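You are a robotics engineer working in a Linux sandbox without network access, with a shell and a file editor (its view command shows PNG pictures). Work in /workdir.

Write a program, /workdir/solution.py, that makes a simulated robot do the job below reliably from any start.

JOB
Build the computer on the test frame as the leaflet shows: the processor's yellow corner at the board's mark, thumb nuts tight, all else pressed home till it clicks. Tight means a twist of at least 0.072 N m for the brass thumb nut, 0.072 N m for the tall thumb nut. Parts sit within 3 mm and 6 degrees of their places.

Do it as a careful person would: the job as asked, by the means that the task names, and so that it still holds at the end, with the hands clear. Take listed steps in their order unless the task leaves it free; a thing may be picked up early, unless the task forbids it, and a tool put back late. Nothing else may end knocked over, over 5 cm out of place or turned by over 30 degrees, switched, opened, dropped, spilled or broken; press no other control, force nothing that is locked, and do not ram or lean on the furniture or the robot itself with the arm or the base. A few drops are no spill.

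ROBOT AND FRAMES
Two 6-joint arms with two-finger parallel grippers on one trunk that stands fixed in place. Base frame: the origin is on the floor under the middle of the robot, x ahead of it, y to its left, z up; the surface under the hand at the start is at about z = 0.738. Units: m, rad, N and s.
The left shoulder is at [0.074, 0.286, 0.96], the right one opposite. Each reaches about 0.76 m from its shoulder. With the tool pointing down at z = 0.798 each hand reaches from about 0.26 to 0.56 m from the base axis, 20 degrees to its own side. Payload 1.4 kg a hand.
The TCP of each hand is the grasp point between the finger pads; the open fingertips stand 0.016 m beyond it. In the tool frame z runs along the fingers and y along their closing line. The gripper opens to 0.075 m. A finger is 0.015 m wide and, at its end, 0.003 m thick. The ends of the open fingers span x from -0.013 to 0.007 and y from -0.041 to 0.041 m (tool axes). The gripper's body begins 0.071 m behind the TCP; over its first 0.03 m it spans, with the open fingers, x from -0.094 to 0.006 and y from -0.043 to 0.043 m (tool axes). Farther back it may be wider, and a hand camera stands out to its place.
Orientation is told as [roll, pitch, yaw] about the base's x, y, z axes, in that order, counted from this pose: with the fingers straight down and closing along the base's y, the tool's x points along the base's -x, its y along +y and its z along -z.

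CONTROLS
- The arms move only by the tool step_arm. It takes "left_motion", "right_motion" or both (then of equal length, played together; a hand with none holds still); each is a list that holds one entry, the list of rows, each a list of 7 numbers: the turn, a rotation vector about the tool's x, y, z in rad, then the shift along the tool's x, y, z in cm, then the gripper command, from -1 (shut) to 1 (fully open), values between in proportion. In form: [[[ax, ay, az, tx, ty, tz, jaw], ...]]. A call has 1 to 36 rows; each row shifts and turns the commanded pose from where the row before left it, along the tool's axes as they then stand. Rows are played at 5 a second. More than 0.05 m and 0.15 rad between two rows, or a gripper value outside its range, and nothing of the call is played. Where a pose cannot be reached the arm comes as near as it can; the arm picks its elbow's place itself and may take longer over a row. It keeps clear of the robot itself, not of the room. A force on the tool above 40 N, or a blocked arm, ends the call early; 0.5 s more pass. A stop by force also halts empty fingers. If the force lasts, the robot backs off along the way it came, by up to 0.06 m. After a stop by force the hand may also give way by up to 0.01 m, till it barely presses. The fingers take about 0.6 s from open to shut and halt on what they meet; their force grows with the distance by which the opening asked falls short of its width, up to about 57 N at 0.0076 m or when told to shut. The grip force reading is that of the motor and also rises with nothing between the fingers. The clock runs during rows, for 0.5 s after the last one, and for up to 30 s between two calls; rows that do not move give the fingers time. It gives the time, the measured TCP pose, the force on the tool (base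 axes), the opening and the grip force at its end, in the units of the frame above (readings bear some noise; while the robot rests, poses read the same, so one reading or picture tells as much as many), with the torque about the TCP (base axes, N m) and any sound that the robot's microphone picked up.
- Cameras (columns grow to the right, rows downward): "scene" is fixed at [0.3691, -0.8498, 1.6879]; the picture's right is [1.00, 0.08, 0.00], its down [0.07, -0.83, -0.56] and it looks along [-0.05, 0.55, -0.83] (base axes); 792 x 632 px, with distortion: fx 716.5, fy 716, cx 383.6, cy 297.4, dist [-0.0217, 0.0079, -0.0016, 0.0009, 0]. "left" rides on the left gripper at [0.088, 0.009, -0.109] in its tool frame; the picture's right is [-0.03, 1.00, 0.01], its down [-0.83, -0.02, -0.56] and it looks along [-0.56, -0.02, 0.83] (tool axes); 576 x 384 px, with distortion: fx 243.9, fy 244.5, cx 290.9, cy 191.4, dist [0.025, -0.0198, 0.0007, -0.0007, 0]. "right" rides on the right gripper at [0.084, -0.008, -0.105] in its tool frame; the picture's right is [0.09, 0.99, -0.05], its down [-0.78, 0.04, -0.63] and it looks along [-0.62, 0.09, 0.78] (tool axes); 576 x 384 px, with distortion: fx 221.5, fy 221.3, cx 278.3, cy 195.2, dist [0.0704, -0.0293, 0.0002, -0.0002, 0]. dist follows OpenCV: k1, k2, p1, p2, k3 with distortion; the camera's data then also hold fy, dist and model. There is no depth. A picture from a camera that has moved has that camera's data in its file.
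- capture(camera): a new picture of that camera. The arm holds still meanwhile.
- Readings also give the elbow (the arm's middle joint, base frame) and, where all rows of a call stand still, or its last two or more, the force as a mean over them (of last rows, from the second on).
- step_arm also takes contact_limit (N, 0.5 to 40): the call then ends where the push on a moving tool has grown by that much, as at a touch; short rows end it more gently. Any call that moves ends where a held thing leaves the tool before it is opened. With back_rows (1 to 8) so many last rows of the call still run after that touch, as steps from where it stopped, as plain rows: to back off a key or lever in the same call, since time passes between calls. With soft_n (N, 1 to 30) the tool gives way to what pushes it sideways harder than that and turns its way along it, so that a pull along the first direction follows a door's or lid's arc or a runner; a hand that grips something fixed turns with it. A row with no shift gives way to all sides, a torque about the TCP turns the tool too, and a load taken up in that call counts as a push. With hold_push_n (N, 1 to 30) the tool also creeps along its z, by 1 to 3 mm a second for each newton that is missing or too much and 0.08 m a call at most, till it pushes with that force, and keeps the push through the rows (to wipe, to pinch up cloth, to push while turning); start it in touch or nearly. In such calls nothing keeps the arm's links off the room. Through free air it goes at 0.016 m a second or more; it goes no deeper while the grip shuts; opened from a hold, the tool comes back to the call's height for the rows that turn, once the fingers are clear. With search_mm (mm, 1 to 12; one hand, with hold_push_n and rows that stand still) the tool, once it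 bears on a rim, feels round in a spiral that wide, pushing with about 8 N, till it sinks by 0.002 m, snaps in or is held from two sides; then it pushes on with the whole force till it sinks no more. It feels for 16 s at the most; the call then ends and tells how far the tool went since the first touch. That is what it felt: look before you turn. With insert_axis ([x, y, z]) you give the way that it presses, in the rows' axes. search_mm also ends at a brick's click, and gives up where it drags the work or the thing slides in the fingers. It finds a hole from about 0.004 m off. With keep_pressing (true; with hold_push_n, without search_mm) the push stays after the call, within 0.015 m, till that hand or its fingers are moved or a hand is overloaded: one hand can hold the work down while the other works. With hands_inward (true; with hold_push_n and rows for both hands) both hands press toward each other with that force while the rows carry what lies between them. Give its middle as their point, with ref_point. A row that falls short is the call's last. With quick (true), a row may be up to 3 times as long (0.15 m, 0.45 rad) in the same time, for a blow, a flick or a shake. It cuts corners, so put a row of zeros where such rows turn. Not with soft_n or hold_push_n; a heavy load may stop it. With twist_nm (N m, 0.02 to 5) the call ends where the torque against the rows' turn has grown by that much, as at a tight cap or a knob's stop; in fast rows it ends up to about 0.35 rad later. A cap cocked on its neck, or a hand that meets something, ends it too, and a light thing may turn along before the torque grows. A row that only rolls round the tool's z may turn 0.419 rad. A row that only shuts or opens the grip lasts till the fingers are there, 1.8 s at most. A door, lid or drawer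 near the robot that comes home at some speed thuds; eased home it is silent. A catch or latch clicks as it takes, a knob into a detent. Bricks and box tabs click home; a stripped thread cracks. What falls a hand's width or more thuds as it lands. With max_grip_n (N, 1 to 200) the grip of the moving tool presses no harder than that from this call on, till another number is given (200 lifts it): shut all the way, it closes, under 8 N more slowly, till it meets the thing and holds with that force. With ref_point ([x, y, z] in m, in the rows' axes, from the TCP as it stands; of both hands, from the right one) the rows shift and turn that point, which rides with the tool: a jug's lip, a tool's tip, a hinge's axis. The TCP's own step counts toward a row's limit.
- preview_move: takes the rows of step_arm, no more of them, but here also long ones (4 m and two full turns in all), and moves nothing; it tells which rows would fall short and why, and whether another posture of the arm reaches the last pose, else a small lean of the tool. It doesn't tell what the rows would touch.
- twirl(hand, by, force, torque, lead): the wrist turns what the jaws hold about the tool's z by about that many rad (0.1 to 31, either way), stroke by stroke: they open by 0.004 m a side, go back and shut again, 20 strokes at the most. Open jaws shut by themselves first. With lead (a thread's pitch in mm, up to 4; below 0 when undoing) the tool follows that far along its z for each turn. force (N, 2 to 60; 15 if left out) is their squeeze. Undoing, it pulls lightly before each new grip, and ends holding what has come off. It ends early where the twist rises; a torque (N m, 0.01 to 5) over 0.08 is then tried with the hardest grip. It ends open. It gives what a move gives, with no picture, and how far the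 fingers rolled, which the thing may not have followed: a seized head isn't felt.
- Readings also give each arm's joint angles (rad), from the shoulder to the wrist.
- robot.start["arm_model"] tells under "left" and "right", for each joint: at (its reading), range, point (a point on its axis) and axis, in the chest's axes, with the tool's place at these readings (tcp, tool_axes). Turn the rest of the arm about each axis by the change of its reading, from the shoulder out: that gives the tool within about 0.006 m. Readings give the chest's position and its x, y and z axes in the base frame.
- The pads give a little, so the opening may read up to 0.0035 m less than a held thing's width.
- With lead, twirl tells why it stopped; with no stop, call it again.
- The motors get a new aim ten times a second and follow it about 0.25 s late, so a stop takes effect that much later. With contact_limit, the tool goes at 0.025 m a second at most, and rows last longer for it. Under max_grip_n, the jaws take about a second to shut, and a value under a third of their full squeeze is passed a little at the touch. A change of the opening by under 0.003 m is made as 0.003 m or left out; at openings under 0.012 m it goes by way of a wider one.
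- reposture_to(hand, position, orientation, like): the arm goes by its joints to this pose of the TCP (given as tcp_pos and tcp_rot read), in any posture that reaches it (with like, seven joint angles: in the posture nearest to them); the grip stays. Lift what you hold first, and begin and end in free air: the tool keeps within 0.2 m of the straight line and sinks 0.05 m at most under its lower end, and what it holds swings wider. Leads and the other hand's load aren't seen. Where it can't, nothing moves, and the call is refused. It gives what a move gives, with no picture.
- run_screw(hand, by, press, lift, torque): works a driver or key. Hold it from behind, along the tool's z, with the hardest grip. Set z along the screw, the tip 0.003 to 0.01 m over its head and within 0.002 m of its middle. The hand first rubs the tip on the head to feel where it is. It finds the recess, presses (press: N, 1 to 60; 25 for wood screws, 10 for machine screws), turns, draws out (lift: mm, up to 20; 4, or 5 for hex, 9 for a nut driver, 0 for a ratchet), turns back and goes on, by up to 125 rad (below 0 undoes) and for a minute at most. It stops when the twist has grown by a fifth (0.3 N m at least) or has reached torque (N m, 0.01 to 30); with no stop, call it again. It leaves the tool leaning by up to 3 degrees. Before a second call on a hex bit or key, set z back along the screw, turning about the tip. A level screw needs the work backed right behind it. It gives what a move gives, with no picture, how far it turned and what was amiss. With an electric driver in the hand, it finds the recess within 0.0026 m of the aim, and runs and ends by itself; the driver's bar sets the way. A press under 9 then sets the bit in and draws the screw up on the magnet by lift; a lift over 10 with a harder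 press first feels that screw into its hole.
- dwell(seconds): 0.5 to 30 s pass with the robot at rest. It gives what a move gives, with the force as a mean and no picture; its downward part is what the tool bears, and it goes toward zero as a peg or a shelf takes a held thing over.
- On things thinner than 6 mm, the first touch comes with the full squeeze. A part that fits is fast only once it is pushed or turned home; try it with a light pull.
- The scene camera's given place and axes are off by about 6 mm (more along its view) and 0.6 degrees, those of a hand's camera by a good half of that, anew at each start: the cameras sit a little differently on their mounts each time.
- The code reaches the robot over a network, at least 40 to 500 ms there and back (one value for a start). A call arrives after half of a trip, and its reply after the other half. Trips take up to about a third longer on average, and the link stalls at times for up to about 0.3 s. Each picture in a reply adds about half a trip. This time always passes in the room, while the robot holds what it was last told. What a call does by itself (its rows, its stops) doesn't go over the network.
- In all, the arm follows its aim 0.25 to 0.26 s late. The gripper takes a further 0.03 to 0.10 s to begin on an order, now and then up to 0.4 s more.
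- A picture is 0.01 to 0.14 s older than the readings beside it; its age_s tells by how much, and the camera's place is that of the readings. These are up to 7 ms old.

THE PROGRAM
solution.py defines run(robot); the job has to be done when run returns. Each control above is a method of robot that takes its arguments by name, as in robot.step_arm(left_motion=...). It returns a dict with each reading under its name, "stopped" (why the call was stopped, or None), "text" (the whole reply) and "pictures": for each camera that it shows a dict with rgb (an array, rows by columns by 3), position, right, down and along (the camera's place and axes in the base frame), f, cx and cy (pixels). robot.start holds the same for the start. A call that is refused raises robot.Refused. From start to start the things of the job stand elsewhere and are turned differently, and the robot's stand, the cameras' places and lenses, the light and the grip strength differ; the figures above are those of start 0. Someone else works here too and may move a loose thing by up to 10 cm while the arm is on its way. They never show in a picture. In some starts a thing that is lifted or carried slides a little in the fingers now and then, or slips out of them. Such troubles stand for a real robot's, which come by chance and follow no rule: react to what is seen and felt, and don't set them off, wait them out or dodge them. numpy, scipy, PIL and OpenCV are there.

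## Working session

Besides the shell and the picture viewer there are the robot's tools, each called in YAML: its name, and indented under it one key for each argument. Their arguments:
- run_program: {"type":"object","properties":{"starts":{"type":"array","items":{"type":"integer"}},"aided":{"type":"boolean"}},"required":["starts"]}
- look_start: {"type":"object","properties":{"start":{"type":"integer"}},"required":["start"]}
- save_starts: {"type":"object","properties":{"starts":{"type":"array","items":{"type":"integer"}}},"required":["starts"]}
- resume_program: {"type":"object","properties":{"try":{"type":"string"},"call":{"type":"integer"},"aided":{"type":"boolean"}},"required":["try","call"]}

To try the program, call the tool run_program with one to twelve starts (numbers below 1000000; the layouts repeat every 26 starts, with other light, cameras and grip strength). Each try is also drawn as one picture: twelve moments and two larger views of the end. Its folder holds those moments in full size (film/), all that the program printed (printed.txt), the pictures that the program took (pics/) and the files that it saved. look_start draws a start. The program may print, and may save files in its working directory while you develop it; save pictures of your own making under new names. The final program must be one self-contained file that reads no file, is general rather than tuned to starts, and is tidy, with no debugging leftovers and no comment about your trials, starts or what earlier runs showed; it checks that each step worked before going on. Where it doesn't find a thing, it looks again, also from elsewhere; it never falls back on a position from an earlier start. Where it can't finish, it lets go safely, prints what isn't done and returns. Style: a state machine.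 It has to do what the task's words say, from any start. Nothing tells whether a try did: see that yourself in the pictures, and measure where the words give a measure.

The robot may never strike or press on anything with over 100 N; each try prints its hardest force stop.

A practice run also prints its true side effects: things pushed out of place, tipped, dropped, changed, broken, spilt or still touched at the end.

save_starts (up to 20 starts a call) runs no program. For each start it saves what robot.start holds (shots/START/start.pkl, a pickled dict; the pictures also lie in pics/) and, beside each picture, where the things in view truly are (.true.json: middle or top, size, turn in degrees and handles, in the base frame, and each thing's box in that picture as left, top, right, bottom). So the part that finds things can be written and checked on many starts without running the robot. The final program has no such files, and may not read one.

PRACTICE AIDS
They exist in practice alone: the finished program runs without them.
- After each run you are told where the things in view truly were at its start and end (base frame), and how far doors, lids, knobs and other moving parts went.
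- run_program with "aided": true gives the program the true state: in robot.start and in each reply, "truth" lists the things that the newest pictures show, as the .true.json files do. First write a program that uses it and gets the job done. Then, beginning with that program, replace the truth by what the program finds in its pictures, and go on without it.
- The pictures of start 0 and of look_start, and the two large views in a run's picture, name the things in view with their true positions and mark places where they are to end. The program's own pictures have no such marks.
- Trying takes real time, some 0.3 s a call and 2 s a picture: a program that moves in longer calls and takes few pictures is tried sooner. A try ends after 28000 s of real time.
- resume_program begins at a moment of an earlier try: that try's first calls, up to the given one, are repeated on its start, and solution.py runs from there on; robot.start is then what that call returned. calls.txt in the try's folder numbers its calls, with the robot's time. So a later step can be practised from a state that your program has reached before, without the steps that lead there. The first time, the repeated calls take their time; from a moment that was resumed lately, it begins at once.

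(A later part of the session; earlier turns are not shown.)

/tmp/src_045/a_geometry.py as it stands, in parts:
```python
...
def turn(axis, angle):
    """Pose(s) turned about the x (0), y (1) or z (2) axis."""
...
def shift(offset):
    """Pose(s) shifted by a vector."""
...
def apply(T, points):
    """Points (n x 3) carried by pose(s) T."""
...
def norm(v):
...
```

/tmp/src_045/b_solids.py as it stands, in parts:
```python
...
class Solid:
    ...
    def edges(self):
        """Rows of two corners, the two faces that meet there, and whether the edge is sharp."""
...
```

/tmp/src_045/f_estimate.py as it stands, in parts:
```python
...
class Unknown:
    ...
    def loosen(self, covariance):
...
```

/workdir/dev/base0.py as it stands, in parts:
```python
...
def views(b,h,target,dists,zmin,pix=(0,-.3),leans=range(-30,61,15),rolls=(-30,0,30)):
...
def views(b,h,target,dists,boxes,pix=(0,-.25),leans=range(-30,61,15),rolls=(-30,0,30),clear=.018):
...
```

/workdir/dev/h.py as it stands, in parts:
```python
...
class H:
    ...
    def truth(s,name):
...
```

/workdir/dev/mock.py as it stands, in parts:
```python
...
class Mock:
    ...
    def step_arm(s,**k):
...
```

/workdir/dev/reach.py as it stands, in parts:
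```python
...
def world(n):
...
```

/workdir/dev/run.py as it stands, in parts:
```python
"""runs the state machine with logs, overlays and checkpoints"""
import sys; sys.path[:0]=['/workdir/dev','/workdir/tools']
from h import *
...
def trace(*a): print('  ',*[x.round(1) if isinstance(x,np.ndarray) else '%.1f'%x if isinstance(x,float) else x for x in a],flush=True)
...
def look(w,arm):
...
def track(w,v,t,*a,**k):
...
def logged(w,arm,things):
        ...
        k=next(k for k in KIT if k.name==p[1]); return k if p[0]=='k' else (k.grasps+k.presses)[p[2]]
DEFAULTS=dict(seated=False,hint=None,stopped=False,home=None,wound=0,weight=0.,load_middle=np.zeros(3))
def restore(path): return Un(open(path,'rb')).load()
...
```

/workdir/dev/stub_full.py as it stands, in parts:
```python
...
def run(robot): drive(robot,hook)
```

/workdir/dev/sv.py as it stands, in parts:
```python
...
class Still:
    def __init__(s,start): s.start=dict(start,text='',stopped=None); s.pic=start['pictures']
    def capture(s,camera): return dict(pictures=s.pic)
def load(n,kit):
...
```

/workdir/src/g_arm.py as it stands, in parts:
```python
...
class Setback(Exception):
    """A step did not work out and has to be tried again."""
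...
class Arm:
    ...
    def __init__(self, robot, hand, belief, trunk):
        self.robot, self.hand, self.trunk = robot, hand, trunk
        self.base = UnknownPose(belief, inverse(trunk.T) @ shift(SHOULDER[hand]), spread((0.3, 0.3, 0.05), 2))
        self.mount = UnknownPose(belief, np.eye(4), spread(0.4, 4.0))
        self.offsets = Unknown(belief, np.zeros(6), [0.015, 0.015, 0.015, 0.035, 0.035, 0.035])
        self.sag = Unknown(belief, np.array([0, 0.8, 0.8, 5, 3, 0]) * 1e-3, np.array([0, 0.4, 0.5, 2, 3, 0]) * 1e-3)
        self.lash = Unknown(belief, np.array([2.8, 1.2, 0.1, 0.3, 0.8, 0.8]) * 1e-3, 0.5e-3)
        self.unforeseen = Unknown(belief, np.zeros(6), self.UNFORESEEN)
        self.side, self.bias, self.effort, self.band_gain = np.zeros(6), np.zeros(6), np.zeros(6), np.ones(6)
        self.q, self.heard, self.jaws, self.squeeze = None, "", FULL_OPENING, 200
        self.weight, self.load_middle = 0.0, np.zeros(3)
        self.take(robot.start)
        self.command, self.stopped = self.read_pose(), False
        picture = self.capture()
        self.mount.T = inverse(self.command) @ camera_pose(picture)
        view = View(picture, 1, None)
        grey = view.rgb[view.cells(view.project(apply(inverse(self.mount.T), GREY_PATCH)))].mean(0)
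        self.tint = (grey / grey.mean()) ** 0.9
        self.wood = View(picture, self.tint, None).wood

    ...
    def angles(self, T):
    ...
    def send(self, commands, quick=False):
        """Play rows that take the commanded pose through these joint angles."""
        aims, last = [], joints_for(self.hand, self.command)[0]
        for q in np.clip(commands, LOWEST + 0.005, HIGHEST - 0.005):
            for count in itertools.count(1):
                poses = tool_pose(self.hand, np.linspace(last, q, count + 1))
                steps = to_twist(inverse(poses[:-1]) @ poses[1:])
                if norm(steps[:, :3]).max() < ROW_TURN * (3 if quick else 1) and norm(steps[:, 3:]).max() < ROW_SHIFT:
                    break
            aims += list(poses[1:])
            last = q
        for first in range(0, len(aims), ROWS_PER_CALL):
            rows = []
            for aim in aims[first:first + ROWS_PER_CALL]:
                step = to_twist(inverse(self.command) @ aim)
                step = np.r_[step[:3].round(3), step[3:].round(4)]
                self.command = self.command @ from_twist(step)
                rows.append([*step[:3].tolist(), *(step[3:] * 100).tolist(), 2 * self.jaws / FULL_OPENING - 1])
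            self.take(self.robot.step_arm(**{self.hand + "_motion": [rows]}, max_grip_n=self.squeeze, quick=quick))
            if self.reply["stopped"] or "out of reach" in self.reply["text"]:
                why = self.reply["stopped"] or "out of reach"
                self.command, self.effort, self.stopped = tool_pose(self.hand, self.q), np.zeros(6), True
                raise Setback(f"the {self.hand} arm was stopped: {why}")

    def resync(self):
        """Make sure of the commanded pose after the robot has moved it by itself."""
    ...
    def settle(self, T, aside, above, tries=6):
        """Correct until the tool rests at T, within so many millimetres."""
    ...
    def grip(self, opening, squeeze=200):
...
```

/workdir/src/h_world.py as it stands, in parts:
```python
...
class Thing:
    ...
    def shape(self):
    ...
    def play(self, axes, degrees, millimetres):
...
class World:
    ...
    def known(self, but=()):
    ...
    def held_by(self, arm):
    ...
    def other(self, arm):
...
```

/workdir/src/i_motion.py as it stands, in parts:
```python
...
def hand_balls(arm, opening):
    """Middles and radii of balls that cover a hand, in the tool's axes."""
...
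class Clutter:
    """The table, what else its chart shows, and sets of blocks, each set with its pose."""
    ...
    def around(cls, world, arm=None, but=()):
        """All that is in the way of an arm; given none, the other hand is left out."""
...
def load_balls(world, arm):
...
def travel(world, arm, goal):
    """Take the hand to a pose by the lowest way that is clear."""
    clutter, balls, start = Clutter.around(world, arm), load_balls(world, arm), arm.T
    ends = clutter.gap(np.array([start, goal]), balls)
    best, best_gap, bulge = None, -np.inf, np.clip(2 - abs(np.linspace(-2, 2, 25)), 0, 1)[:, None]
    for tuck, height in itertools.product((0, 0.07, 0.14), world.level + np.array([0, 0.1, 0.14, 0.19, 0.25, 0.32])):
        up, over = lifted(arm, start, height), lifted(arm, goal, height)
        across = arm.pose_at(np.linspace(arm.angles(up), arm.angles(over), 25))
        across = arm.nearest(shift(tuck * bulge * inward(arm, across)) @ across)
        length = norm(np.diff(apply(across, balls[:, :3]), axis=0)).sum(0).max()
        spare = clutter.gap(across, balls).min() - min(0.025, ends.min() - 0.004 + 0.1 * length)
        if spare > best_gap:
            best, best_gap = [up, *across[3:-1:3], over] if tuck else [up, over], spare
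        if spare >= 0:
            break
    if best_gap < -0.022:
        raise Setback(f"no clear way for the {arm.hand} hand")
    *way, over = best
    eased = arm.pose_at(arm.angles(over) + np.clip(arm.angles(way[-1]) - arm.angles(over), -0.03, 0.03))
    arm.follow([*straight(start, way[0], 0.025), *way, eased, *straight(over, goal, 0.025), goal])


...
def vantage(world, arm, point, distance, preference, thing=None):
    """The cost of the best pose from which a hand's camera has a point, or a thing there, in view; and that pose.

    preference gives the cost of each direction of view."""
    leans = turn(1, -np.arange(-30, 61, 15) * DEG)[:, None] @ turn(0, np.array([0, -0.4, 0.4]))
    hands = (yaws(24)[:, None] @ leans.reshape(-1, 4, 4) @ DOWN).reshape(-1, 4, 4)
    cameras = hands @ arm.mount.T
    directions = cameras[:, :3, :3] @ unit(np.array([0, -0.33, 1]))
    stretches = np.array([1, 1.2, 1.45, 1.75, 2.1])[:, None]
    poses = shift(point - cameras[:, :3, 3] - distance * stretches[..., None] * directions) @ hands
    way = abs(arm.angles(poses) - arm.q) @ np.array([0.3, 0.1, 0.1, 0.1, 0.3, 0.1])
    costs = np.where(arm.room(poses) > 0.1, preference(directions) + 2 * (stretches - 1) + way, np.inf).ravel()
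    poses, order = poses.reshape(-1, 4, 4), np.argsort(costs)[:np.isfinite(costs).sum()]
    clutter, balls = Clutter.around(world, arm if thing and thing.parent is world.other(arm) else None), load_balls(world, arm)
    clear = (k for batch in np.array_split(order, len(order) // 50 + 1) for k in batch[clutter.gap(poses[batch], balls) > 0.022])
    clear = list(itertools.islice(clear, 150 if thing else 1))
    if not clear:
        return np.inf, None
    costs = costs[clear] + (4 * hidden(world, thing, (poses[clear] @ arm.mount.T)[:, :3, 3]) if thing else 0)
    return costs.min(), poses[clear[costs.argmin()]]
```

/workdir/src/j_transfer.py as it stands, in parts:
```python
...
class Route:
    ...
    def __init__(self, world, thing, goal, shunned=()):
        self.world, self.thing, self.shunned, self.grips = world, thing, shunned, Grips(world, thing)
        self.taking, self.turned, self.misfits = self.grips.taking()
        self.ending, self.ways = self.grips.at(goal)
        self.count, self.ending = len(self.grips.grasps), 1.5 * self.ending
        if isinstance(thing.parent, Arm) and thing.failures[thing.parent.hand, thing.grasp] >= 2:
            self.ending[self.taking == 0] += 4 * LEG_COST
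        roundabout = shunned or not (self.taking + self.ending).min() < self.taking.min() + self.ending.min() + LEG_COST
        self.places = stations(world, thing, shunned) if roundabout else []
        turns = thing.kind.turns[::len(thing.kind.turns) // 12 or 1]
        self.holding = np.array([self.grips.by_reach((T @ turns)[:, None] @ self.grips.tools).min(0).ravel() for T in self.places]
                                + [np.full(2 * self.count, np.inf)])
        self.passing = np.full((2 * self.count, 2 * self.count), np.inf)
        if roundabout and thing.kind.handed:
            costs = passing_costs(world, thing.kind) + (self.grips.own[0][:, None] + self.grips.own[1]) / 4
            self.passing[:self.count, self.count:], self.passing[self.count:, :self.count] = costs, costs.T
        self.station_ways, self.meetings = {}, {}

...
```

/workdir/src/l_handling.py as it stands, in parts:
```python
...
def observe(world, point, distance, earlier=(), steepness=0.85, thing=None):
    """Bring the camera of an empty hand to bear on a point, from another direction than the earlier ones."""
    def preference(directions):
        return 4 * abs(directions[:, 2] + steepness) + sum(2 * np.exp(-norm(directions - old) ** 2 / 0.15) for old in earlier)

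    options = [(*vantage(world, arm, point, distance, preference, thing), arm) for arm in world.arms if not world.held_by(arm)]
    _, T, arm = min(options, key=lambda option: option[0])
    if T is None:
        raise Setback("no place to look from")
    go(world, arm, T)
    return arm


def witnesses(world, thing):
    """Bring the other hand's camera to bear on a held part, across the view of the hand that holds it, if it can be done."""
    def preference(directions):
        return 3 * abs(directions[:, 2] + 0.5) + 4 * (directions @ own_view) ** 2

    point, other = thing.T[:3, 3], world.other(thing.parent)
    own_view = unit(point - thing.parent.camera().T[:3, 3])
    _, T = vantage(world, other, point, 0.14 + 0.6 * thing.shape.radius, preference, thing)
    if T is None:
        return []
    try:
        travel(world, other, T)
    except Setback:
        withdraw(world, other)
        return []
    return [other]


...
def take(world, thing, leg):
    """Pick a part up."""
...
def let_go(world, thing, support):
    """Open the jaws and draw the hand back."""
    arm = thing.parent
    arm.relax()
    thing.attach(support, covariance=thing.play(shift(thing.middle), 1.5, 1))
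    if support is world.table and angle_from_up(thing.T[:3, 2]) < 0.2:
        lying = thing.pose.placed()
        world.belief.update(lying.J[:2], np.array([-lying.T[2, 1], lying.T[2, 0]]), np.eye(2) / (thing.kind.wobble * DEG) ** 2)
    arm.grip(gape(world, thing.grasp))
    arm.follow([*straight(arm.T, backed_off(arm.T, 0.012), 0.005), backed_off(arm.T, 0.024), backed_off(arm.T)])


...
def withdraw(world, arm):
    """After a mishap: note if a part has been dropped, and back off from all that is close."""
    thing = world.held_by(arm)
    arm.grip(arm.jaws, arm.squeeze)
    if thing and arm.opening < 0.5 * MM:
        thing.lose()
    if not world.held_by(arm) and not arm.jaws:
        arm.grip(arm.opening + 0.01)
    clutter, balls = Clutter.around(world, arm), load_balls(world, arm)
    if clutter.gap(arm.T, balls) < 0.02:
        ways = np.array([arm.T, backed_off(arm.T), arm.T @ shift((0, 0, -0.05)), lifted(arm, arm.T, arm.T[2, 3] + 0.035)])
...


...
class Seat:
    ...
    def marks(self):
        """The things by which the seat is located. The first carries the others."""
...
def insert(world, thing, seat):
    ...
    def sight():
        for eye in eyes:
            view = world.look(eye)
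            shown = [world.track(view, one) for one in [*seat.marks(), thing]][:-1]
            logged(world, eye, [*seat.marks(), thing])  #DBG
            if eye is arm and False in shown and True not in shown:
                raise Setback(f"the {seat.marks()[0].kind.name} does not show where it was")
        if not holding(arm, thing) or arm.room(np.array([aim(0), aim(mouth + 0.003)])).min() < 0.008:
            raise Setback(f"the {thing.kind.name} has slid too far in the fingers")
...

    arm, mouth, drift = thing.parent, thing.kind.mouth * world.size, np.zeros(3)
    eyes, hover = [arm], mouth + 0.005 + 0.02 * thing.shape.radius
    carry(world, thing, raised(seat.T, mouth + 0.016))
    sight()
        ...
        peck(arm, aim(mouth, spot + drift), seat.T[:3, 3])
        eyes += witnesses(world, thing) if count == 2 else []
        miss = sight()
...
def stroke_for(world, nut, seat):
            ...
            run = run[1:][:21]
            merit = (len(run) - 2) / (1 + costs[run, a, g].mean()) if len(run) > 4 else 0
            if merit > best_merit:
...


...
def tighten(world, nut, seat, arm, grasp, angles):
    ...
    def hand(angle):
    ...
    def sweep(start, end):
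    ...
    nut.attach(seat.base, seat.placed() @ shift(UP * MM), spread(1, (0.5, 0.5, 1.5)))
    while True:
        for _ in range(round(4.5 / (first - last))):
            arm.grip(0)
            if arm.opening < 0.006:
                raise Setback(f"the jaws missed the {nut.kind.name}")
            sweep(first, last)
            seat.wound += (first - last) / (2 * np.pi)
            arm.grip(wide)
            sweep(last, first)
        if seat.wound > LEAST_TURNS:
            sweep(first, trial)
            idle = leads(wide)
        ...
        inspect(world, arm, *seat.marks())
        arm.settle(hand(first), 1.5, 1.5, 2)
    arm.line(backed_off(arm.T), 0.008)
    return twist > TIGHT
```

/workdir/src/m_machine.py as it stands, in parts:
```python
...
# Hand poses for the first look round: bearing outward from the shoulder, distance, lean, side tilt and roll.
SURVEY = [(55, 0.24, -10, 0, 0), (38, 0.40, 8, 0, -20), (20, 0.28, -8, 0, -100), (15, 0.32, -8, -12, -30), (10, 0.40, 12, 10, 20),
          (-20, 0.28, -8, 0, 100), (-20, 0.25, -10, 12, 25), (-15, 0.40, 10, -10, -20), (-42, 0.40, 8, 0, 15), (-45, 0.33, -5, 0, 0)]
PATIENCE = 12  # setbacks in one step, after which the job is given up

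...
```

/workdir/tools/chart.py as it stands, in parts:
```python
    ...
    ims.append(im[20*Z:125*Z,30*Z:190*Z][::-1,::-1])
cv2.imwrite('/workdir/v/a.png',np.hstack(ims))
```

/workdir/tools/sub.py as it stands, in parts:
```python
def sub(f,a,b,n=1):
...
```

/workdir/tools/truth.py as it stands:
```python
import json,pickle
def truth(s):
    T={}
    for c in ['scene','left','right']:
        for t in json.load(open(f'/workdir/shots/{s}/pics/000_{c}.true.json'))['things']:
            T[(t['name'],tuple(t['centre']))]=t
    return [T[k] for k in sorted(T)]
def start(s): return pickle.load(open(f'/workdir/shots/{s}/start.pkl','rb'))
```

```bash
cd /workdir && grep -n -A45 "INSERT processor" runs/048_start260/printed.txt | cut -c1-150 | head -60; cat tools/sub.py; cat dev/plan.py dev/reach.py
```

```text
240:@793 t1447 real1559 INSERT processor 
241-     #795 r mainb q69 s4; test  q83 s1; proce q70 s1
242-     #798 r mainb q70 s10; test  q81 s0; proce q67 s1
243-     #802 r mainb q66 s7; test  q80 s1; proce q69 s6
244-   peck 0.0 0.0 [-10.3  13.8   0.8  -3.9  -3.    2.2]
245-     #805 r mainb q71 s7; test  q82 s2; proce q58 s4
246-   peck -0.0 0.0 [ 6.2 -7.5 -2.8  4.6  3.6  2. ]
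247-     #809 r mainb q70 s6; test  q79 s1; proce q72 s7
248-     #810 l mainb q51 s4; test  q68 s5; proce q47 s0
249-   peck 0.0 -0.0 [ 4.3 -4.   0.5  0.9  0.9  1.5]
250-     #813 r mainb q68 s6; test  q79 s1; proce q69 s13
251-     #814 l mainb q52 s2; test  q67 s2; proce q53 s1
252-   peck 0.0 0.0 [-9.  10.9 -1.7 -3.9 -3.   2. ]
253-     #817 r mainb q72 s5; test  q82 s1; proce q63 s7
254-     #818 l mainb q51 s1; test  q67 s2; proce NO q38 s1
255-   peck -0.0 -0.0 [ 6.4 -8.5  1.   4.4  3.5  1.9]
256-     #821 r mainb q69 s3; test  q80 s1; proce q73 s6
257-     #822 l mainb q51 s1; test  q68 s2; proce q45 s0
258-   peck 0.0 -0.0 [ 2.  -2.5  0.8 -0.2 -0.2  1.5]
259-@825 t1495 real1657 CHECK processor 
260-     #826 r mainb q70 s7; test  q83 s0; proce q76 s4
261-   sits [22.1 12.7 -0.   0.1  0.4  1.5]
262-@826 t1495 real1657 CHOOSE  
263-@826 t1495 real1657 PLAN storage module 
264-@826 t1495 real1658 TAKE storage module 0.0 R0[0,0,10]=
265-     #829 r cooli q74 s17; netwo -; fan g q85 s4; stora q62 s7
266-     #834 r stora q76 s2
267-     #836 r stora q76 s2
268-     #842 r stora q77 s1
269-     #844 r stora q80 s0
270-   held [0.9 0.2 0.3] cinf
271-@844 t1522 real1673 INSERT storage module 
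272-     #846 r mainb q70 s3; test  q83 s6; stora q68 s0
273-     #848 r mainb q72 s1; test  q84 s4; stora q63 s1
274-     #852 r mainb q71 s3; test  q84 s1; stora q62 s2
275-   peck 0.0 0.0 [10.1  7.1 -1.8 -0.1  0.1  0.8]
276-   press 9.0 [-0.   0.3  0.1] [-0.3, 0.4, 9.7]
277-   !! 855 ['heard: snap']
278-   press 15.0 [-0.1  0.3 -0.8] [0.3, 1.1, 14.9]
279-     #859 r mainb q72 s0; test  q84 s3; stora q64 s1
280-@862 t1546 real1704 CHECK storage module 
281-@862 t1546 real1704 CHOOSE  
282-@862 t1546 real1704 PLAN heat sink 
283-@862 t1546 real1704 TAKE heat sink 0.0 R0[0,0,22]=
284-     #864 r slott q74 s20; netwo q75 s1; mainb q67 s5; heat  q69 s11
285-     #866 r heat  q74 s38
def sub(f,a,b,n=1):
    f=f if '/' in f else __import__('glob').glob(f'/workdir/src/{f}_*.py')[0]
    s=open(f).read(); assert a in s,(f,a); open(f,'w').write(s.replace(a,b,n))
import sys; sys.path[:0]=['/workdir/dev']
from reach import *
SEATS=[(BOARD,(0,0,0))]+[(BRASS_NUT,(*s,1.6)) for s in STUDS]+[(PROCESSOR,(-5,12,4.5)),(STORAGE,(68.5,16,2)),(SINK,(-5,12,8.9))]+[(TALL_NUT,(*s,15.4)) for s in POSTS]+[(FAN,(-5,12,39.2)),(GUARD,(-5,12,48.2)),(MEMORY,(0,-36,2)),(MEMORY,(0,-60,2)),(STICK,(0,-78,2)),(CARD,(-73,2,2))]
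def fake_chart(w):
    c=Chart.__new__(Chart); P=np.vstack([apply(t.T,t.shape.corners) for t in w.known()]); top=cv2.fillConvexPoly(np.zeros(c.SHAPE,np.uint8),cv2.convexHull(np.int32(np.transpose(c.cells(P))[:,::-1])),1)
    c.to_edge=(cv2.distanceTransform(cv2.dilate(top,np.ones((7,7))),cv2.DIST_L2,5)-.5)*.01; c.to_strange=np.ones(c.SHAPE); w.chart=c
if __name__=='__main__':
  for n in map(int,sys.argv[1:]):
    w=world(n); fake_chart(w); F=w.of_kind(FRAME)[0]; done=[]; o=[]; t0=time.time()
    for kind,p in SEATS:
        goal=F.T@w.sized(np.add(p,(0,0,25.2))).T; c=[t for t in w.of_kind(kind) if t.parent and t not in done]
        if not c or kind is MEMORY: continue
        t=min(c,key=lambda t:norm(t.middle-(goal[:3,3] if kind is not MEMORY else 0))); leg=Route(w,t,goal).first_leg(); o.append(kind.name[:3]+' '+(t.note if leg else 'NONE' +('(take)' if not np.isfinite(Grips(w,t).taking()[0].min()) else '')))
        if leg and float(t.note.split()[0])<5: o.pop()
        t.attach(w.table,w.belief.certain(goal)); done.append(t)
    print(n,'%.0fs'%(time.time()-t0),'studs',[int(100*min(norm((F.T@w.sized((*s,0)).T)[:2,3]-SHOULDER[h][:2]) for h in SHOULDER)) for s in STUDS],'; '.join(o),flush=True)
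import sys; sys.path[:0]=['/workdir/dev']
from sv import *
from truth import truth,start
def world(n):
    w=World(Still(start(n)),KIT); seed(w,truth(n))
    for t in w.of_kind(CARD):
        if t.parent: t.pose.T=inverse(w.table.T)@shift(t.middle)@turn(2,np.pi/2)@shift(-t.middle)@t.T
    return w
if __name__=='__main__':
  for n in range(26):
    w=world(n); o=[]
    for t in w.known():
        if not t.kind.grasps: continue
        G=Grips(w,t,t.kind.grasps); H=(t.T@t.kind.turns[::6 if len(t.kind.turns)>4 else 1])[:,None]@G.tools; best=None
        tab=Clutter(w.level,[])
        def ok(H,slant=.02):
            for k,a in enumerate(w.arms):
                m=(a.room(H)>.02)&np.isfinite(G.own[k])&(abs(H[...,2,1])<slant)
                if m.any() and (tab.gap(H[m],hand_balls(a,.02)[20:])>.002).any(): return True
        if ok(H): continue
        c=shift(t.middle); r=min(norm(t.middle[:2]-SHOULDER[h][:2]) for h in SHOULDER)
        tw=next((d for d in range(5,91,5) if any(ok(c@turn(2,s*d*DEG)@inverse(c)@H) for s in(1,-1))),None)
        sl=next((d for d in range(5,61,5) if any(ok(H@turn(0,s*d*DEG),1) for s in(1,-1))),None)
        h=min(SHOULDER,key=lambda h:norm(t.middle-SHOULDER[h])); u=unit((SHOULDER[h]-t.middle)*[1,1,0])
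        dr=next((d for d in range(10,200,10) if ok(shift(u*d*MM)@H)),None)
        o.append(f'{t.kind.name[:5]} r{r:.2f} tw{tw} sl{sl} d{dr}')
    if o: print(n,'; '.join(o))
```

```bash
cd /workdir && awk '$1>=794 && $1<=824 && $2=="r"' runs/048_start260/moves.txt; cat src/e_kinematics.py | sed -n 5,63p
```

```text
794 r q 507 776 -107 -796 -89 -726 | lag 3 14 7 -6 -9 -8 | bias -1 -1 1 -1 -1 -2 | op 37.1 F -0.6 -1.7 1.7
796 r q 505 793 -91 -826 -89 -730 | lag 0 14 2 -8 -3 -5 | bias -2 -2 0 0 -1 -2 | op 37.1 F -0.9 -0.6 2.5
797 r q 504 792 -92 -830 -87 -724 | lag 0 -1 -18 2 -1 3 | bias -2 -2 -3 0 -1 -2 | op 37.1 F -2.9 -1.5 -1.0
799 r q 502 806 -101 -851 -87 -724 | lag 1 21 17 1 -2 -3 | bias -2 -2 -4 0 -1 -2 | op 37.1 F 5.6 2.8 5.1
800 r q 502 805 -94 -858 -88 -726 | lag -1 30 17 6 -4 -2 | bias -2 -2 -4 0 -1 -2 | op 37.1 F -1.3 -0.7 6.4
801 r q 503 804 -94 -858 -89 -724 | lag -1 32 18 5 -3 -4 | bias -2 -2 -4 0 -1 -2 | op 37.1 F 1.9 1.4 6.4
803 r q 501 791 -70 -843 -87 -728 | lag 1 29 1 -14 -3 1 | bias -2 -2 -4 0 -1 -2 | op 37.1 F 1.6 1.2 3.6
804 r q 503 792 -70 -842 -89 -728 | lag -2 37 8 -16 -3 0 | bias -2 -2 -4 0 -1 -2 | op 37.1 F -3.7 -2.2 6.1
806 r q 503 806 -95 -836 -89 -725 | lag -2 23 10 -13 -1 -3 | bias -2 -2 -4 0 -1 -2 | op 37.1 F -0.2 0.4 3.0
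807 r q 502 806 -93 -838 -89 -724 | lag -1 33 15 -14 -4 -3 | bias -2 -2 -4 0 -1 -2 | op 37.1 F 1.9 1.1 5.8
811 r q 502 807 -99 -854 -87 -726 | lag -1 24 10 5 -2 -1 | bias -2 -2 -4 0 -1 -2 | op 37.1 F 2.1 1.7 3.7
812 r q 501 808 -99 -853 -87 -727 | lag 0 32 16 3 -5 -1 | bias -2 -2 -4 0 -1 -2 | op 37.1 F -3.0 -1.3 5.6
815 r q 501 793 -73 -841 -87 -724 | lag -2 31 -2 -13 -1 -4 | bias -2 -2 -4 0 -1 -2 | op 37.1 F -0.9 -2.3 4.9
816 r q 501 794 -73 -842 -87 -723 | lag -1 38 5 -15 -3 -4 | bias -2 -2 -4 0 -1 -2 | op 37.1 F -0.2 1.0 6.1
819 r q 500 808 -99 -837 -86 -723 | lag -1 24 9 -10 -2 -4 | bias -2 -2 -4 0 -1 -2 | op 37.1 F 6.5 4.1 4.3
820 r q 501 808 -98 -838 -87 -724 | lag -2 33 15 -12 -3 -3 | bias -2 -2 -4 0 -1 -2 | op 37.1 F 1.9 1.4 7.2
823 r q 503 807 -101 -831 -85 -723 | lag -3 0 -3 -5 -2 -4 | bias -2 -2 -4 0 -1 -2 | op 37.1 F -3.7 -3.1 -1.9
824 r q 501 807 -100 -838 -85 -723 | lag -1 0 -4 2 -2 -4 | bias -2 -2 -4 0 -1 -2 | op 47.0 F 2.7 1.2 0.5
# ---------------------------------------------------------------------------------------------

SHOULDER = {"left": np.array([0.06, 0.3, 0.96]), "right": np.array([0.06, -0.3, 0.96])}
LINKS = [(0, 0, 0), (0.02, 0, 0), (0, 0, 0.264), (0.245, 0, 0.06), (0, 0, -0.074), (0, 0, 0)]
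AXES = [2, 1, 1, 1, 0, 2]
DOWN = turn(1, np.pi)
WRIST_TO_TOOL = shift((-0.044, 0, -0.1663)) @ DOWN
LOWEST = np.array([-2.58, -1.536, -1.536, -3.107, -1.536, -2.059])
HIGHEST = np.array([2.58, 2.059, 1.483, -0.035, 1.536, 2.059])
STIFFNESS = np.array([80.0, 80.0, 80.0, 10.0, 10.0, 10.0])
LINK_MASSES = [(1, 1.47, (0, 0, 0.13)), (2, 0.98, (0.12, 0, 0.055)), (3, 0.47, (0, 0, -0.05)),
               (4, 0.4, (0, 0, 0)), (5, 0.75, (0, 0, -0.07))]


def link_poses(hand, q):
    """Poses of the six links and of the tool."""
    poses = [shift(SHOULDER[hand])]
    for k in range(6):
        poses.append(poses[-1] @ shift(LINKS[k]) @ turn(AXES[k], q[..., k]))
    return poses[1:] + [poses[-1] @ WRIST_TO_TOOL]


def tool_pose(hand, q):
    return link_poses(hand, q)[-1]


def joints_for(hand, T):
    """Joint angles for tool pose(s), and the room (rad) left to the nearest limit."""
    wrist = T @ inverse(WRIST_TO_TOOL)
    x, y, z = np.moveaxis(wrist[..., :3, 3] - SHOULDER[hand], -1, 0)
    swing = np.arctan2(y, x)
    M = turn(2, -swing) @ wrist
    pitch = np.arctan2(M[..., 0, 2], M[..., 2, 2])
    out, up = np.hypot(x, y) - 0.02 + 0.074 * np.sin(pitch), z + 0.074 * np.cos(pitch)
    upper, fore = 0.264, np.hypot(0.245, 0.06)
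    cosine = (out ** 2 + up ** 2 - upper ** 2 - fore ** 2) / (2 * upper * fore)
    bend = np.arccos(np.clip(cosine, -1, 1))
    lift = np.arctan2(out, up) - np.arctan2(fore * np.sin(bend), upper + fore * np.cos(bend))
    elbow = bend - np.arctan2(0.245, 0.06)
    q = np.stack([swing, lift, elbow, pitch - lift - elbow, np.arcsin(np.clip(-M[..., 1, 2], -1, 1)),
                  np.arctan2(M[..., 1, 0], M[..., 1, 1])], -1)
    return q, np.minimum(np.minimum(q - LOWEST, HIGHEST - q).min(-1), 0.65 * (0.989 - cosine))


def jacobian(hand, q):
    """Twist of the tool, in its own axes, for a turn of each joint."""
    poses = link_poses(hand, q)
    return np.stack([adjoint(inverse(poses[6]) @ poses[k])[:, AXES[k]] for k in range(6)], 1)


def gravity_torques(hand, q):
    poses = link_poses(hand, q)
    torques = np.zeros(6)
    for link, mass, middle in LINK_MASSES:
        place = poses[link][:3] @ (*middle, 1)
        for k in range(1, link + 1):
            lever, axis = place - poses[k][:3, 3], poses[k][:3, AXES[k]]
            torques[k] += 9.81 * mass * (lever[0] * axis[1] - lever[1] * axis[0])
    return torques
```

```bash
cd /workdir && cat > /tmp/e.py <<'EOF'
import sys; sys.path[:0]=['/workdir/tools']
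from sub import sub
# 1 drift
sub('g','''        self.weight, self.load_middle = 0.0, np.zeros(3)
''','''        self.weight, self.load_middle, self.calls, self.synced, self.balked = 0.0, np.zeros(3), 0, 0, []
''')
sub('g','''            self.take(self.robot.step_arm(''','''            self.calls += 1
            self.take(self.robot.step_arm(''')
sub('i','''    """Take the hand to a pose by the lowest way that is clear."""
''','''    """Take the hand to a pose by the lowest way that is clear. An idle hand's command creeps, and is renewed first."""
    if world.other(arm).calls > arm.synced + 40:
        arm.synced = world.other(arm).calls
        arm.resync()
''')
# vantage
sub('i','''    way = abs(arm.angles(poses) - arm.q) @ np.array([0.3, 0.1, 0.1, 0.1, 0.3, 0.1])
''','''    angles = arm.angles(poses)
    way = abs(angles - arm.q) @ np.array([0.3, 0.1, 0.1, 0.1, 0.3, 0.1]) + sum(3 * np.exp(-3 * norm(angles - q) ** 2) for q in arm.balked)
''')
sub('l','''        raise Setback("no place to look from")
    go(world, arm, T)
''','''        raise Setback("no place to look from")
    arm.balked.append(arm.angles(T))
    go(world, arm, T)
    arm.balked.pop()
''')
# 2 witness
sub('l','''        for eye in eyes:
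            view = world.look(eye)
            shown = [world.track(view, one) for one in [*seat.marks(), thing]][:-1]
            logged(world, eye, [*seat.marks(), thing])  #DBG
            if eye is arm and False in shown and True not in shown:
                raise Setback(f"the {seat.marks()[0].kind.name} does not show where it was")
''','''        for eye in [*helpers, arm]:
            if eye is not arm:
                eye.unforeseen.loosen(np.eye(6) * 0.006 ** 2)
            view = world.look(eye)
            *shown, seen = [world.track(view, one) for one in [*seat.marks(), thing]]
            logged(world, eye, [*seat.marks(), thing])  #DBG
            if eye is not arm and not seen:
                helpers.clear()
        if False in shown and True not in shown:
            raise Setback(f"the {seat.marks()[0].kind.name} does not show where it was")
''')
sub('l','''    eyes, hover = [arm], mouth''','''    helpers, hover = [], mouth''')
sub('l','''        eyes += witnesses(''','''        helpers += witnesses(''')
sub('l','''    _, T = vantage(world, other, point, 0.14 + 0.6 * thing.shape.radius, preference, thing)
    if T is None:
''','''    cost, T = vantage(world, other, point, 0.14 + 0.6 * thing.shape.radius, preference, thing)
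    trace('witness', cost)  #DBG
    if cost > 7:
''')
# 3 tighten
sub('l','''    while True:
        for _ in range(round(4.5 / (first - last))):
            arm.grip(0)
            if arm.opening < 0.006:
                raise Setback(f"the jaws missed the {nut.kind.name}")
            sweep(first, last)
            seat.wound += (first - last) / (2 * np.pi)
            arm.grip(wide)
            sweep(last, first)
        if seat.wound > LEAST_TURNS:
''','''    strokes = 0 if seat.wound and not seat.tight else 1
    while True:
        for _ in range(strokes):
            arm.grip(0)
            if arm.opening < 0.006:
                raise Setback(f"the jaws missed the {nut.kind.name}")
            seat.wound += (first - last) / (2 * np.pi)
            sweep(first, last)
            arm.grip(wide)
            sweep(last, first)
        if seat.wound > LEAST_TURNS or not strokes:
''')
sub('l','''        arm.settle(hand(first), 1.5, 1.5, 2)
''','''        arm.settle(hand(first), 1.5, 1.5, 2)
        strokes = round(4.5 / (first - last))
''')
sub('l','''    if not world.held_by(arm) and not arm.jaws:
''','''    if not world.held_by(arm) and not arm.jaws and arm.opening > 0.5 * MM:
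''')
sub('l','''(1 + costs[run, a, g].mean())''','''(1 + costs[run, a, g].mean() + 3 * max(abs(grasp.lean) - 0.35, 0))''')
# 4 survey
sub('m','''SURVEY = [(55, 0.24, -10, 0, 0), (38, 0.40, 8, 0, -20), (20, 0.28, -8, 0, -100), (15, 0.32, -8, -12, -30), (10, 0.40, 12, 10, 20),
          (-20, 0.28, -8, 0, 100), (-20, 0.25, -10, 12, 25), (-15, 0.40, 10, -10, -20), (-42, 0.40, 8, 0, 15), (-45, 0.33, -5, 0, 0)]
''','''SURVEY = [(80, 0.24, -10, 0, 20), (55, 0.24, -10, 0, 0), (38, 0.40, 8, 0, -20), (20, 0.28, -8, 0, -100), (15, 0.32, -8, -12, -30),
          (15, 0.25, 12, 0, 0), (10, 0.40, 12, 10, 20), (15, 0.41, 12, 0, 100), (-20, 0.28, -8, 0, 100), (-20, 0.25, -10, 12, 25),
          (-15, 0.32, 12, 0, -100), (-15, 0.41, 0, 0, -100), (-15, 0.40, 10, -10, -20), (-42, 0.40, 8, 0, 15), (-45, 0.33, -5, 0, 0)]
''')
# 5 lean
sub('j','''        self.count, self.ending = len(self.grips.grasps), 1.5 * self.ending
''','''        steepness = np.array([max(abs(grasp.lean) - 0.7, 0) for grasp in self.grips.grasps])
        self.count, self.ending = len(steepness), 1.5 * self.ending + 20 * thing.kind.clicks * steepness ** 2
''')
# 6 sits
sub('l','''covariance=thing.play(shift(thing.middle), 1.5, 1))''','''covariance=thing.play(shift(thing.middle), 1.5, (1, 1, 1 if support is world.table else 3)))''')
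sub('/workdir/dev/run.py',"DEFAULTS=dict(","DEFAULTS=dict(calls=0,synced=-99,balked=[],")
EOF
python /tmp/e.py
cat > src/doc.txt <<'EOF'
"""Builds the computer on the test frame, in the leaflet's order.

The hands' cameras find the parts by their colours and fit models to their edges. One filter keeps the poses of
the parts together with the errors of the arms and cameras, so every picture improves both. For each part a planner
chooses hand and grasp, with a set-down or a hand-over where one grasp cannot do it all. The part is guided into
its seat by sight, and counts as fitted only when it has clicked, is seen to lie flush or, if it is a nut, bears
the twist. The state machine that runs all this is the class Builder at the end.
"""

EOF
time python dev/mock.py 6 | grep -v '^$' | tail -8; for n in 2 3 4 7 20 25; do python dev/plan.py $n; done
```

```text
survey: no clear way for the left hand
   scale 0.970 missing ['test frame', 'mainboard', 'fan guard', 'network card', 'cooling fan', 'storage module', 'heat sink', 'slotted stand', 'memory module', 'memory module', 'boot stick', 'processor', 'chip carrier', 'brass thumb nut', 'brass thumb nut', 'brass thumb nut', 'brass thumb nut', 'tall thumb nut', 'tall thumb nut']
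@18 t18 real0 RECOVER  
@21 t21 real0 SURVEY  
survey: no clear way for the left hand
   scale 0.970 missing ['test frame', 'mainboard', 'fan guard', 'network card', 'cooling fan', 'storage module', 'heat sink', 'slotted stand', 'memory module', 'memory module', 'boot stick', 'processor', 'chip carrier', 'brass thumb nut', 'brass thumb nut', 'brass thumb nut', 'brass thumb nut', 'tall thumb nut', 'tall thumb nut']
@21 t21 real0 RECOVER  
END @24 t24 real0 
real	0m1.178s
user	0m0.961s
sys	0m0.098s
Traceback (most recent call last):
  File "/workdir/dev/plan.py", line 9, in <module>
    w=world(n); fake_chart(w); F=w.of_kind(FRAME)[0]; done=[]; o=[]; t0=time.time()
  File "/workdir/dev/reach.py", line 5, in world
    w=World(Still(start(n)),KIT); seed(w,truth(n))
  File "/workdir/src/h_world.py", line 84, in __init__
    self.arms = [Arm(robot, hand, self.belief, trunk) for hand in SHOULDER]
                 ~~~^^^^^^^^^^^^^^^^^^^^^^^^^^^^^^^^^
  File "/workdir/src/g_arm.py", line 44, in __init__
    picture = self.capture()
  File "/workdir/src/g_arm.py", line 76, in capture
    self.heard += reply["text"]
                  ~~~~~^^^^^^^^
KeyError: 'text'
Traceback (most recent call last):
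  File "/workdir/dev/plan.py", line 9, in <module>
    w=world(n); fake_chart(w); F=w.of_kind(FRAME)[0]; done=[]; o=[]; t0=time.time()
  File "/workdir/dev/reach.py", line 5, in world
    w=World(Still(start(n)),KIT); seed(w,truth(n))
  File "/workdir/src/h_world.py", line 84, in __init__
    self.arms = [Arm(robot, hand, self.belief, trunk) for hand in SHOULDER]
                 ~~~^^^^^^^^^^^^^^^^^^^^^^^^^^^^^^^^^
  File "/workdir/src/g_arm.py", line 44, in __init__
    picture = self.capture()
  File "/workdir/src/g_arm.py", line 76, in capture
    self.heard += reply["text"]
                  ~~~~~^^^^^^^^
KeyError: 'text'
Traceback (most recent call last):
  File "/workdir/dev/plan.py", line 9, in <module>
    w=world(n); fake_chart(w); F=w.of_kind(FRAME)[0]; done=[]; o=[]; t0=time.time()
  File "/workdir/dev/reach.py", line 5, in world
    w=World(Still(start(n)),KIT); seed(w,truth(n))
  File "/workdir/src/h_world.py", line 84, in __init__
    self.arms = [Arm(robot, hand, self.belief, trunk) for hand in SHOULDER]
                 ~~~^^^^^^^^^^^^^^^^^^^^^^^^^^^^^^^^^
  File "/workdir/src/g_arm.py", line 44, in __init__
    picture = self.capture()
  File "/workdir/src/g_arm.py", line 76, in capture
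    self.heard += reply["text"]
                  ~~~~~^^^^^^^^
KeyError: 'text'
Traceback (most recent call last):
  File "/workdir/dev/plan.py", line 9, in <module>
    w=world(n); fake_chart(w); F=w.of_kind(FRAME)[0]; done=[]; o=[]; t0=time.time()
  File "/workdir/dev/reach.py", line 5, in world
    w=World(Still(start(n)),KIT); seed(w,truth(n))
  File "/workdir/src/h_world.py", line 84, in __init__
    self.arms = [Arm(robot, hand, self.belief, trunk) for hand in SHOULDER]
                 ~~~^^^^^^^^^^^^^^^^^^^^^^^^^^^^^^^^^
  File "/workdir/src/g_arm.py", line 44, in __init__
    picture = self.capture()
  File "/workdir/src/g_arm.py", line 76, in capture
    self.heard += reply["text"]
                  ~~~~~^^^^^^^^
KeyError: 'text'
Traceback (most recent call last):
  File "/workdir/dev/plan.py", line 9, in <module>
    w=world(n); fake_chart(w); F=w.of_kind(FRAME)[0]; done=[]; o=[]; t0=time.time()
  File "/workdir/dev/reach.py", line 5, in world
    w=World(Still(start(n)),KIT); seed(w,truth(n))
  File "/workdir/src/h_world.py", line 84, in __init__
    self.arms = [Arm(robot, hand, self.belief, trunk) for hand in SHOULDER]
                 ~~~^^^^^^^^^^^^^^^^^^^^^^^^^^^^^^^^^
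  File "/workdir/src/g_arm.py", line 44, in __init__
    picture = self.capture()
  File "/workdir/src/g_arm.py", line 76, in capture
    self.heard += reply["text"]
                  ~~~~~^^^^^^^^
KeyError: 'text'
Traceback (most recent call last):
  File "/workdir/dev/plan.py", line 9, in <module>
    w=world(n); fake_chart(w); F=w.of_kind(FRAME)[0]; done=[]; o=[]; t0=time.time()
  File "/workdir/dev/reach.py", line 5, in world
    w=World(Still(start(n)),KIT); seed(w,truth(n))
  File "/workdir/src/h_world.py", line 84, in __init__
    self.arms = [Arm(robot, hand, self.belief, trunk) for hand in SHOULDER]
                 ~~~^^^^^^^^^^^^^^^^^^^^^^^^^^^^^^^^^
  File "/workdir/src/g_arm.py", line 44, in __init__
    picture = self.capture()
  File "/workdir/src/g_arm.py", line 76, in capture
    self.heard += reply["text"]
                  ~~~~~^^^^^^^^
KeyError: 'text'
```

```bash
cd /workdir && cat dev/sv.py | head -14; sed -i "s/return dict(pictures=/return dict(text='',pictures=/" dev/sv.py; cat > /tmp/t.py <<'EOF'
import sys; sys.path[:0]=['/workdir/dev']
from reach import *
w=World(Still(start(6)),KIT)
for arm in w.arms:
    c=Clutter.around(w); outward=np.sign(SHOULDER[arm.hand][1]); o=[]
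    for b,d,l,s,r in SURVEY+[(80,.28,-10,0,20),(80,.28,0,0,0),(80,.30,-10,0,0),(75,.27,-10,0,0)]:
        g=[]
        for sw in (0,32,-26):
            T=shift(SHOULDER[arm.hand]) @ turn(2, outward * (b + sw / 3) * DEG) @ shift((d, 0, -0.01))@ turn(1, -l * DEG) @ turn(0, s * DEG) @ turn(2, np.clip(r + sw, -100, 100) * DEG) @ DOWN
            g.append(int(c.gap(T,hand_balls(arm,.06),.1)*1e3))
        o.append((b,d,g))
    print(arm.hand,o)
EOF
python /tmp/t.py
```

```text
"""offline replay of a recorded survey"""
import sys; sys.path[:0]=['/workdir/dev','/workdir/tools']
from h import *
import glob
class Still:
    def __init__(s,start): s.start=dict(start,text='',stopped=None); s.pic=start['pictures']
    def capture(s,camera): return dict(pictures=s.pic)
def load(n,kit):
    log,TT,st=pickle.load(open(sorted(glob.glob(f'/workdir/runs/*_start{n}/survey.pkl'))[-1],'rb'))
    rb=Still(st); w=World(rb,kit); views=[]
    for a in w.arms: w.see_fingers(w.look(a))
    for hand,q,side,op,oq,pic in log:
        a=w.arms[hand=='right']; a.q,a.side,a.opening=q,side,op; w.other(a).q=oq; rb.pic={hand:pic}; views.append(w.look(a))
    return w,views,TT
left [(80, 0.24, [100, 95, 90]), (55, 0.24, [81, 92, 83]), (38, 0.4, [100, 100, 100]), (20, 0.28, [100, 100, 100]), (15, 0.32, [100, 100, 100]), (15, 0.25, [65, 84, 76]), (10, 0.4, [100, 100, 100]), (15, 0.41, [100, 100, 100]), (-20, 0.28, [100, 100, 55]), (-20, 0.25, [89, 99, 88]), (-15, 0.32, [100, 100, 80]), (-15, 0.41, [100, 100, 100]), (-15, 0.4, [100, 100, 100]), (-42, 0.4, [68, 100, 66]), (-45, 0.33, [57, 61, 28]), (80, 0.28, [100, 100, 100]), (80, 0.28, [100, 100, 100]), (80, 0.3, [100, 100, 100]), (75, 0.27, [100, 100, 100])]
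right [(80, 0.24, [96, 95, 94]), (55, 0.24, [81, 79, 74]), (38, 0.4, [100, 100, 100]), (20, 0.28, [100, 100, 100]), (15, 0.32, [100, 100, 100]), (15, 0.25, [60, 73, 73]), (10, 0.4, [100, 100, 100]), (15, 0.41, [100, 100, 100]), (-20, 0.28, [89, 100, 68]), (-20, 0.25, [100, 100, 100]), (-15, 0.32, [100, 100, 98]), (-15, 0.41, [100, 100, 100]), (-15, 0.4, [100, 100, 100]), (-42, 0.4, [100, 100, 39]), (-45, 0.33, [62, 100, -15]), (80, 0.28, [100, 100, 100]), (80, 0.28, [100, 100, 100]), (80, 0.3, [100, 100, 100]), (75, 0.27, [100, 100, 100])]
```

```bash
cd /workdir && python dev/mock.py 6 | grep -v '^$' | head -4 | cut -c1-100; cat > /tmp/t.py <<'EOF'
import sys; sys.path[:0]=['/workdir/dev']
from reach import *
for n in range(26):
  w=World(Still(start(n)),KIT); o=[]
  for arm in w.arms:
    o+=[(arm.T[:3,3]*1e3).round().astype(int).tolist(),[int(Clutter(0,[(np.eye(4),TRUNK_BLOCKS[k:k+1])]).gap(arm.T,hand_balls(arm,.075),.1)*1e3) for k in range(4)]]
  if n<8: print(n,*o)
EOF
python /tmp/t.py
```

```text
@2 t0 real0 SURVEY  
survey: no clear way for the left hand
   scale 0.970 missing ['test frame', 'mainboard', 'fan guard', 'network card', 'cooling fan', 'stor
@3 t3 real0 RECOVER  
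0 [270, 44, 957] [100, -23, 100, 100] [286, -271, 1006] [100, 100, 100, 100]
1 [265, 61, 965] [100, -21, 100, 100] [287, -167, 1002] [100, 80, 100, 100]
2 [300, 141, 966] [100, 60, 100, 100] [299, -139, 996] [100, 56, 100, 100]
3 [266, 56, 957] [100, -22, 100, 100] [321, -228, 956] [100, 100, 100, 100]
4 [320, 94, 969] [100, 34, 100, 100] [258, -468, 995] [100, 100, 100, 100]
5 [274, -2, 950] [100, -16, 100, 100] [257, -366, 1020] [100, 100, 100, 100]
6 [272, 29, 968] [100, -17, 100, 100] [300, -254, 993] [100, 100, 100, 100]
7 [271, 449, 967] [100, 100, 100, 100] [285, -171, 1021] [100, 82, 100, 100]
```

```bash
cd /workdir && cat > /tmp/e.py <<'EOF'
import sys; sys.path[:0]=['/workdir/tools']
from sub import sub
sub('i','''    best, best_gap, bulge = None, -np.inf, np.clip''','''    best, best_spare, best_gap, bulge = None, -np.inf, -np.inf, np.clip''')
sub('i','''        spare = clutter.gap(across, balls).min() - min(0.025, ends.min() - 0.004 + 0.1 * length)
        if spare > best_gap:
            best, best_gap = [up, *across[3:-1:3], over] if tuck else [up, over], spare
''','''        gap = clutter.gap(across, balls).min()
        spare = gap - min(0.025, ends.min() - 0.004 + 0.1 * length)
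        if spare > best_spare + 0.001:
            best, best_spare, best_gap = [up, *across[3:-1:3], over] if tuck else [up, over], spare, gap
''')
sub('i','''    if best_gap < -0.022:
''','''    if best_gap < min(0.003, ends.min() - 0.012):
''')
sub('m','''            travel(world, arm, shift(SHOULDER[arm.hand]) @ turn(2, outward * (bearing + swerve / 3) * DEG) @ shift((distance, 0, -0.01))
                   @ turn(1, -lean * DEG) @ turn(0, side * DEG) @ turn(2, np.clip(roll + swerve, -100, 100) * DEG) @ DOWN)
            views.append(world.look(arm))
''','''            T = (shift(SHOULDER[arm.hand]) @ turn(2, outward * (bearing + swerve / 3) * DEG) @ shift((distance, 0, -0.01))
                 @ turn(1, -lean * DEG) @ turn(0, side * DEG) @ turn(2, np.clip(roll + swerve, -100, 100) * DEG) @ DOWN)
            if Clutter.around(world, arm).gap(T, load_balls(world, arm)) > 0.02:
                travel(world, arm, T)
                views.append(world.look(arm))
''')
EOF
python /tmp/e.py; time python dev/mock.py 6 | grep -v '^$' | tail -4|cut -c1-150; for n in 2 3 4 7 20 25; do python dev/plan.py $n 2>&1 | tail -2; done
```

```text
@1798 t3150 real38 TIDY network card 
@1798 t3150 real38 FINISH network card 
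All parts are fitted.
END @1802 t3160 real38 
2 19s studs [48, 45, 51, 60] mai NONE; bra 5.4 L-50[0,0,14]=; bra 7.7 R-115[0,0,14]_R55[0,0,14]=; bra 8.7 L0[0,0,10]_L55[0,0,14]=; pro 5.9 L0[0,0,1]_L30[0,0,1]=; tal 5.9 L115[0,0,30]_L55[0,0,30]=; net 5.5 R-90[4,26,22]=L30[0,-5,36]=
3 22s studs [57, 43, 45, 55] mai 7.9 L40[0,-36,6]=; bra 5.6 L-70[0,0,14]_R55[0,0,14]=; hea 7.3 R55[0,-22,23]=; tal 6.3 R110[0,0,30]_R55[0,0,30]=; net 12.6 R60[4,26,22]=L-60[-4,26,22]=R40[0,-5,36]=
4 13s studs [54, 62, 70, 55] bra 5.2 R90[0,0,14]_R55[0,0,14]=; bra NONE; bra 5.2 L90[0,0,14]_L55[0,0,14]=; sto NONE; coo 7.5 R25[0,0,8]_L45[0,0,8]=; fan 5.3 R35[0,0,8]_L45[0,0,8]=; net 8.4 R-120[4,26,22]=L40[-4,26,22]=
7 18s studs [56, 41, 43, 57] bra 5.5 L90[0,0,14]_L55[0,0,14]=; bra 6.6 R60[0,0,14]=~7; tal 5.2 L-40[0,0,30]_L30[0,0,30]=; tal 5.1 R-45[0,0,30]_L10[0,0,30]=; coo NONE(take); net NONE
20 12s studs [43, 51, 63, 52] bra 5.0 L-90[0,0,14]_L-45[0,0,14]=; bra 5.8 R115[0,0,14]_R55[0,0,14]=; bra 6.0 L0[0,0,10]_R55[0,0,14]=; pro 6.0 R0[0,0,1]_L30[0,0,1]=; net NONE(take)
25 20s studs [45, 59, 57, 42] bra 5.1 R90[0,0,14]_L-45[0,0,14]=; tal 5.5 R-40[0,0,30]_L30[0,0,30]=; coo NONE(take); net 14.6 L130[4,26,22]=R-130[-4,26,22]=L0[0,-5,36]=~14
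real	0m38.613s
user	0m38.304s
sys	0m0.243s
```

```bash
cd /workdir && cat > tools/top.py <<'EOF'
import sys; sys.path[:0]=['/workdir/dev']
from reach import *
ims=[]
for n in map(int,sys.argv[1:]):
    w=world(n); S=480; im=np.full((int(.9*S),int(1.6*S),3),255,np.uint8)
    px=lambda p:np.int32(np.c_[(.8-p[:,1])*S,(.9-p[:,0])*S])
    for h in SHOULDER:
        for r in(.55,.696): cv2.circle(im,tuple(map(int,px(SHOULDER[h][None])[0])),int(r*S),(200,200,200),1)
    for b in TRUNK_BLOCKS: cv2.rectangle(im,*map(tuple,px(b).tolist()),(150,150,150),1)
    for t in truth(n):
        if 'size' in t: cv2.putText(im,t['name'][:6],tuple(px(np.array([t['centre']]))[0].tolist()),0,.33,(0,0,200),1)
    for t in w.known():
        for b in t.shape.blocks: cv2.polylines(im,[cv2.convexHull(px(apply(t.T,np.array(list(itertools.product(*b.T))))))],True,(0,0,0),1)
    cv2.putText(im,str(n),(10,25),0,.8,(0,0,0),2); ims.append(im)
while len(ims)%2: ims.append(ims[0]*0)
cv2.imwrite('/workdir/v/a.png',np.vstack([np.hstack(ims[k:k+2]) for k in range(0,len(ims),2)]))
EOF
python tools/top.py 2 3 4 7 20 25
```

```text
(no output)
```

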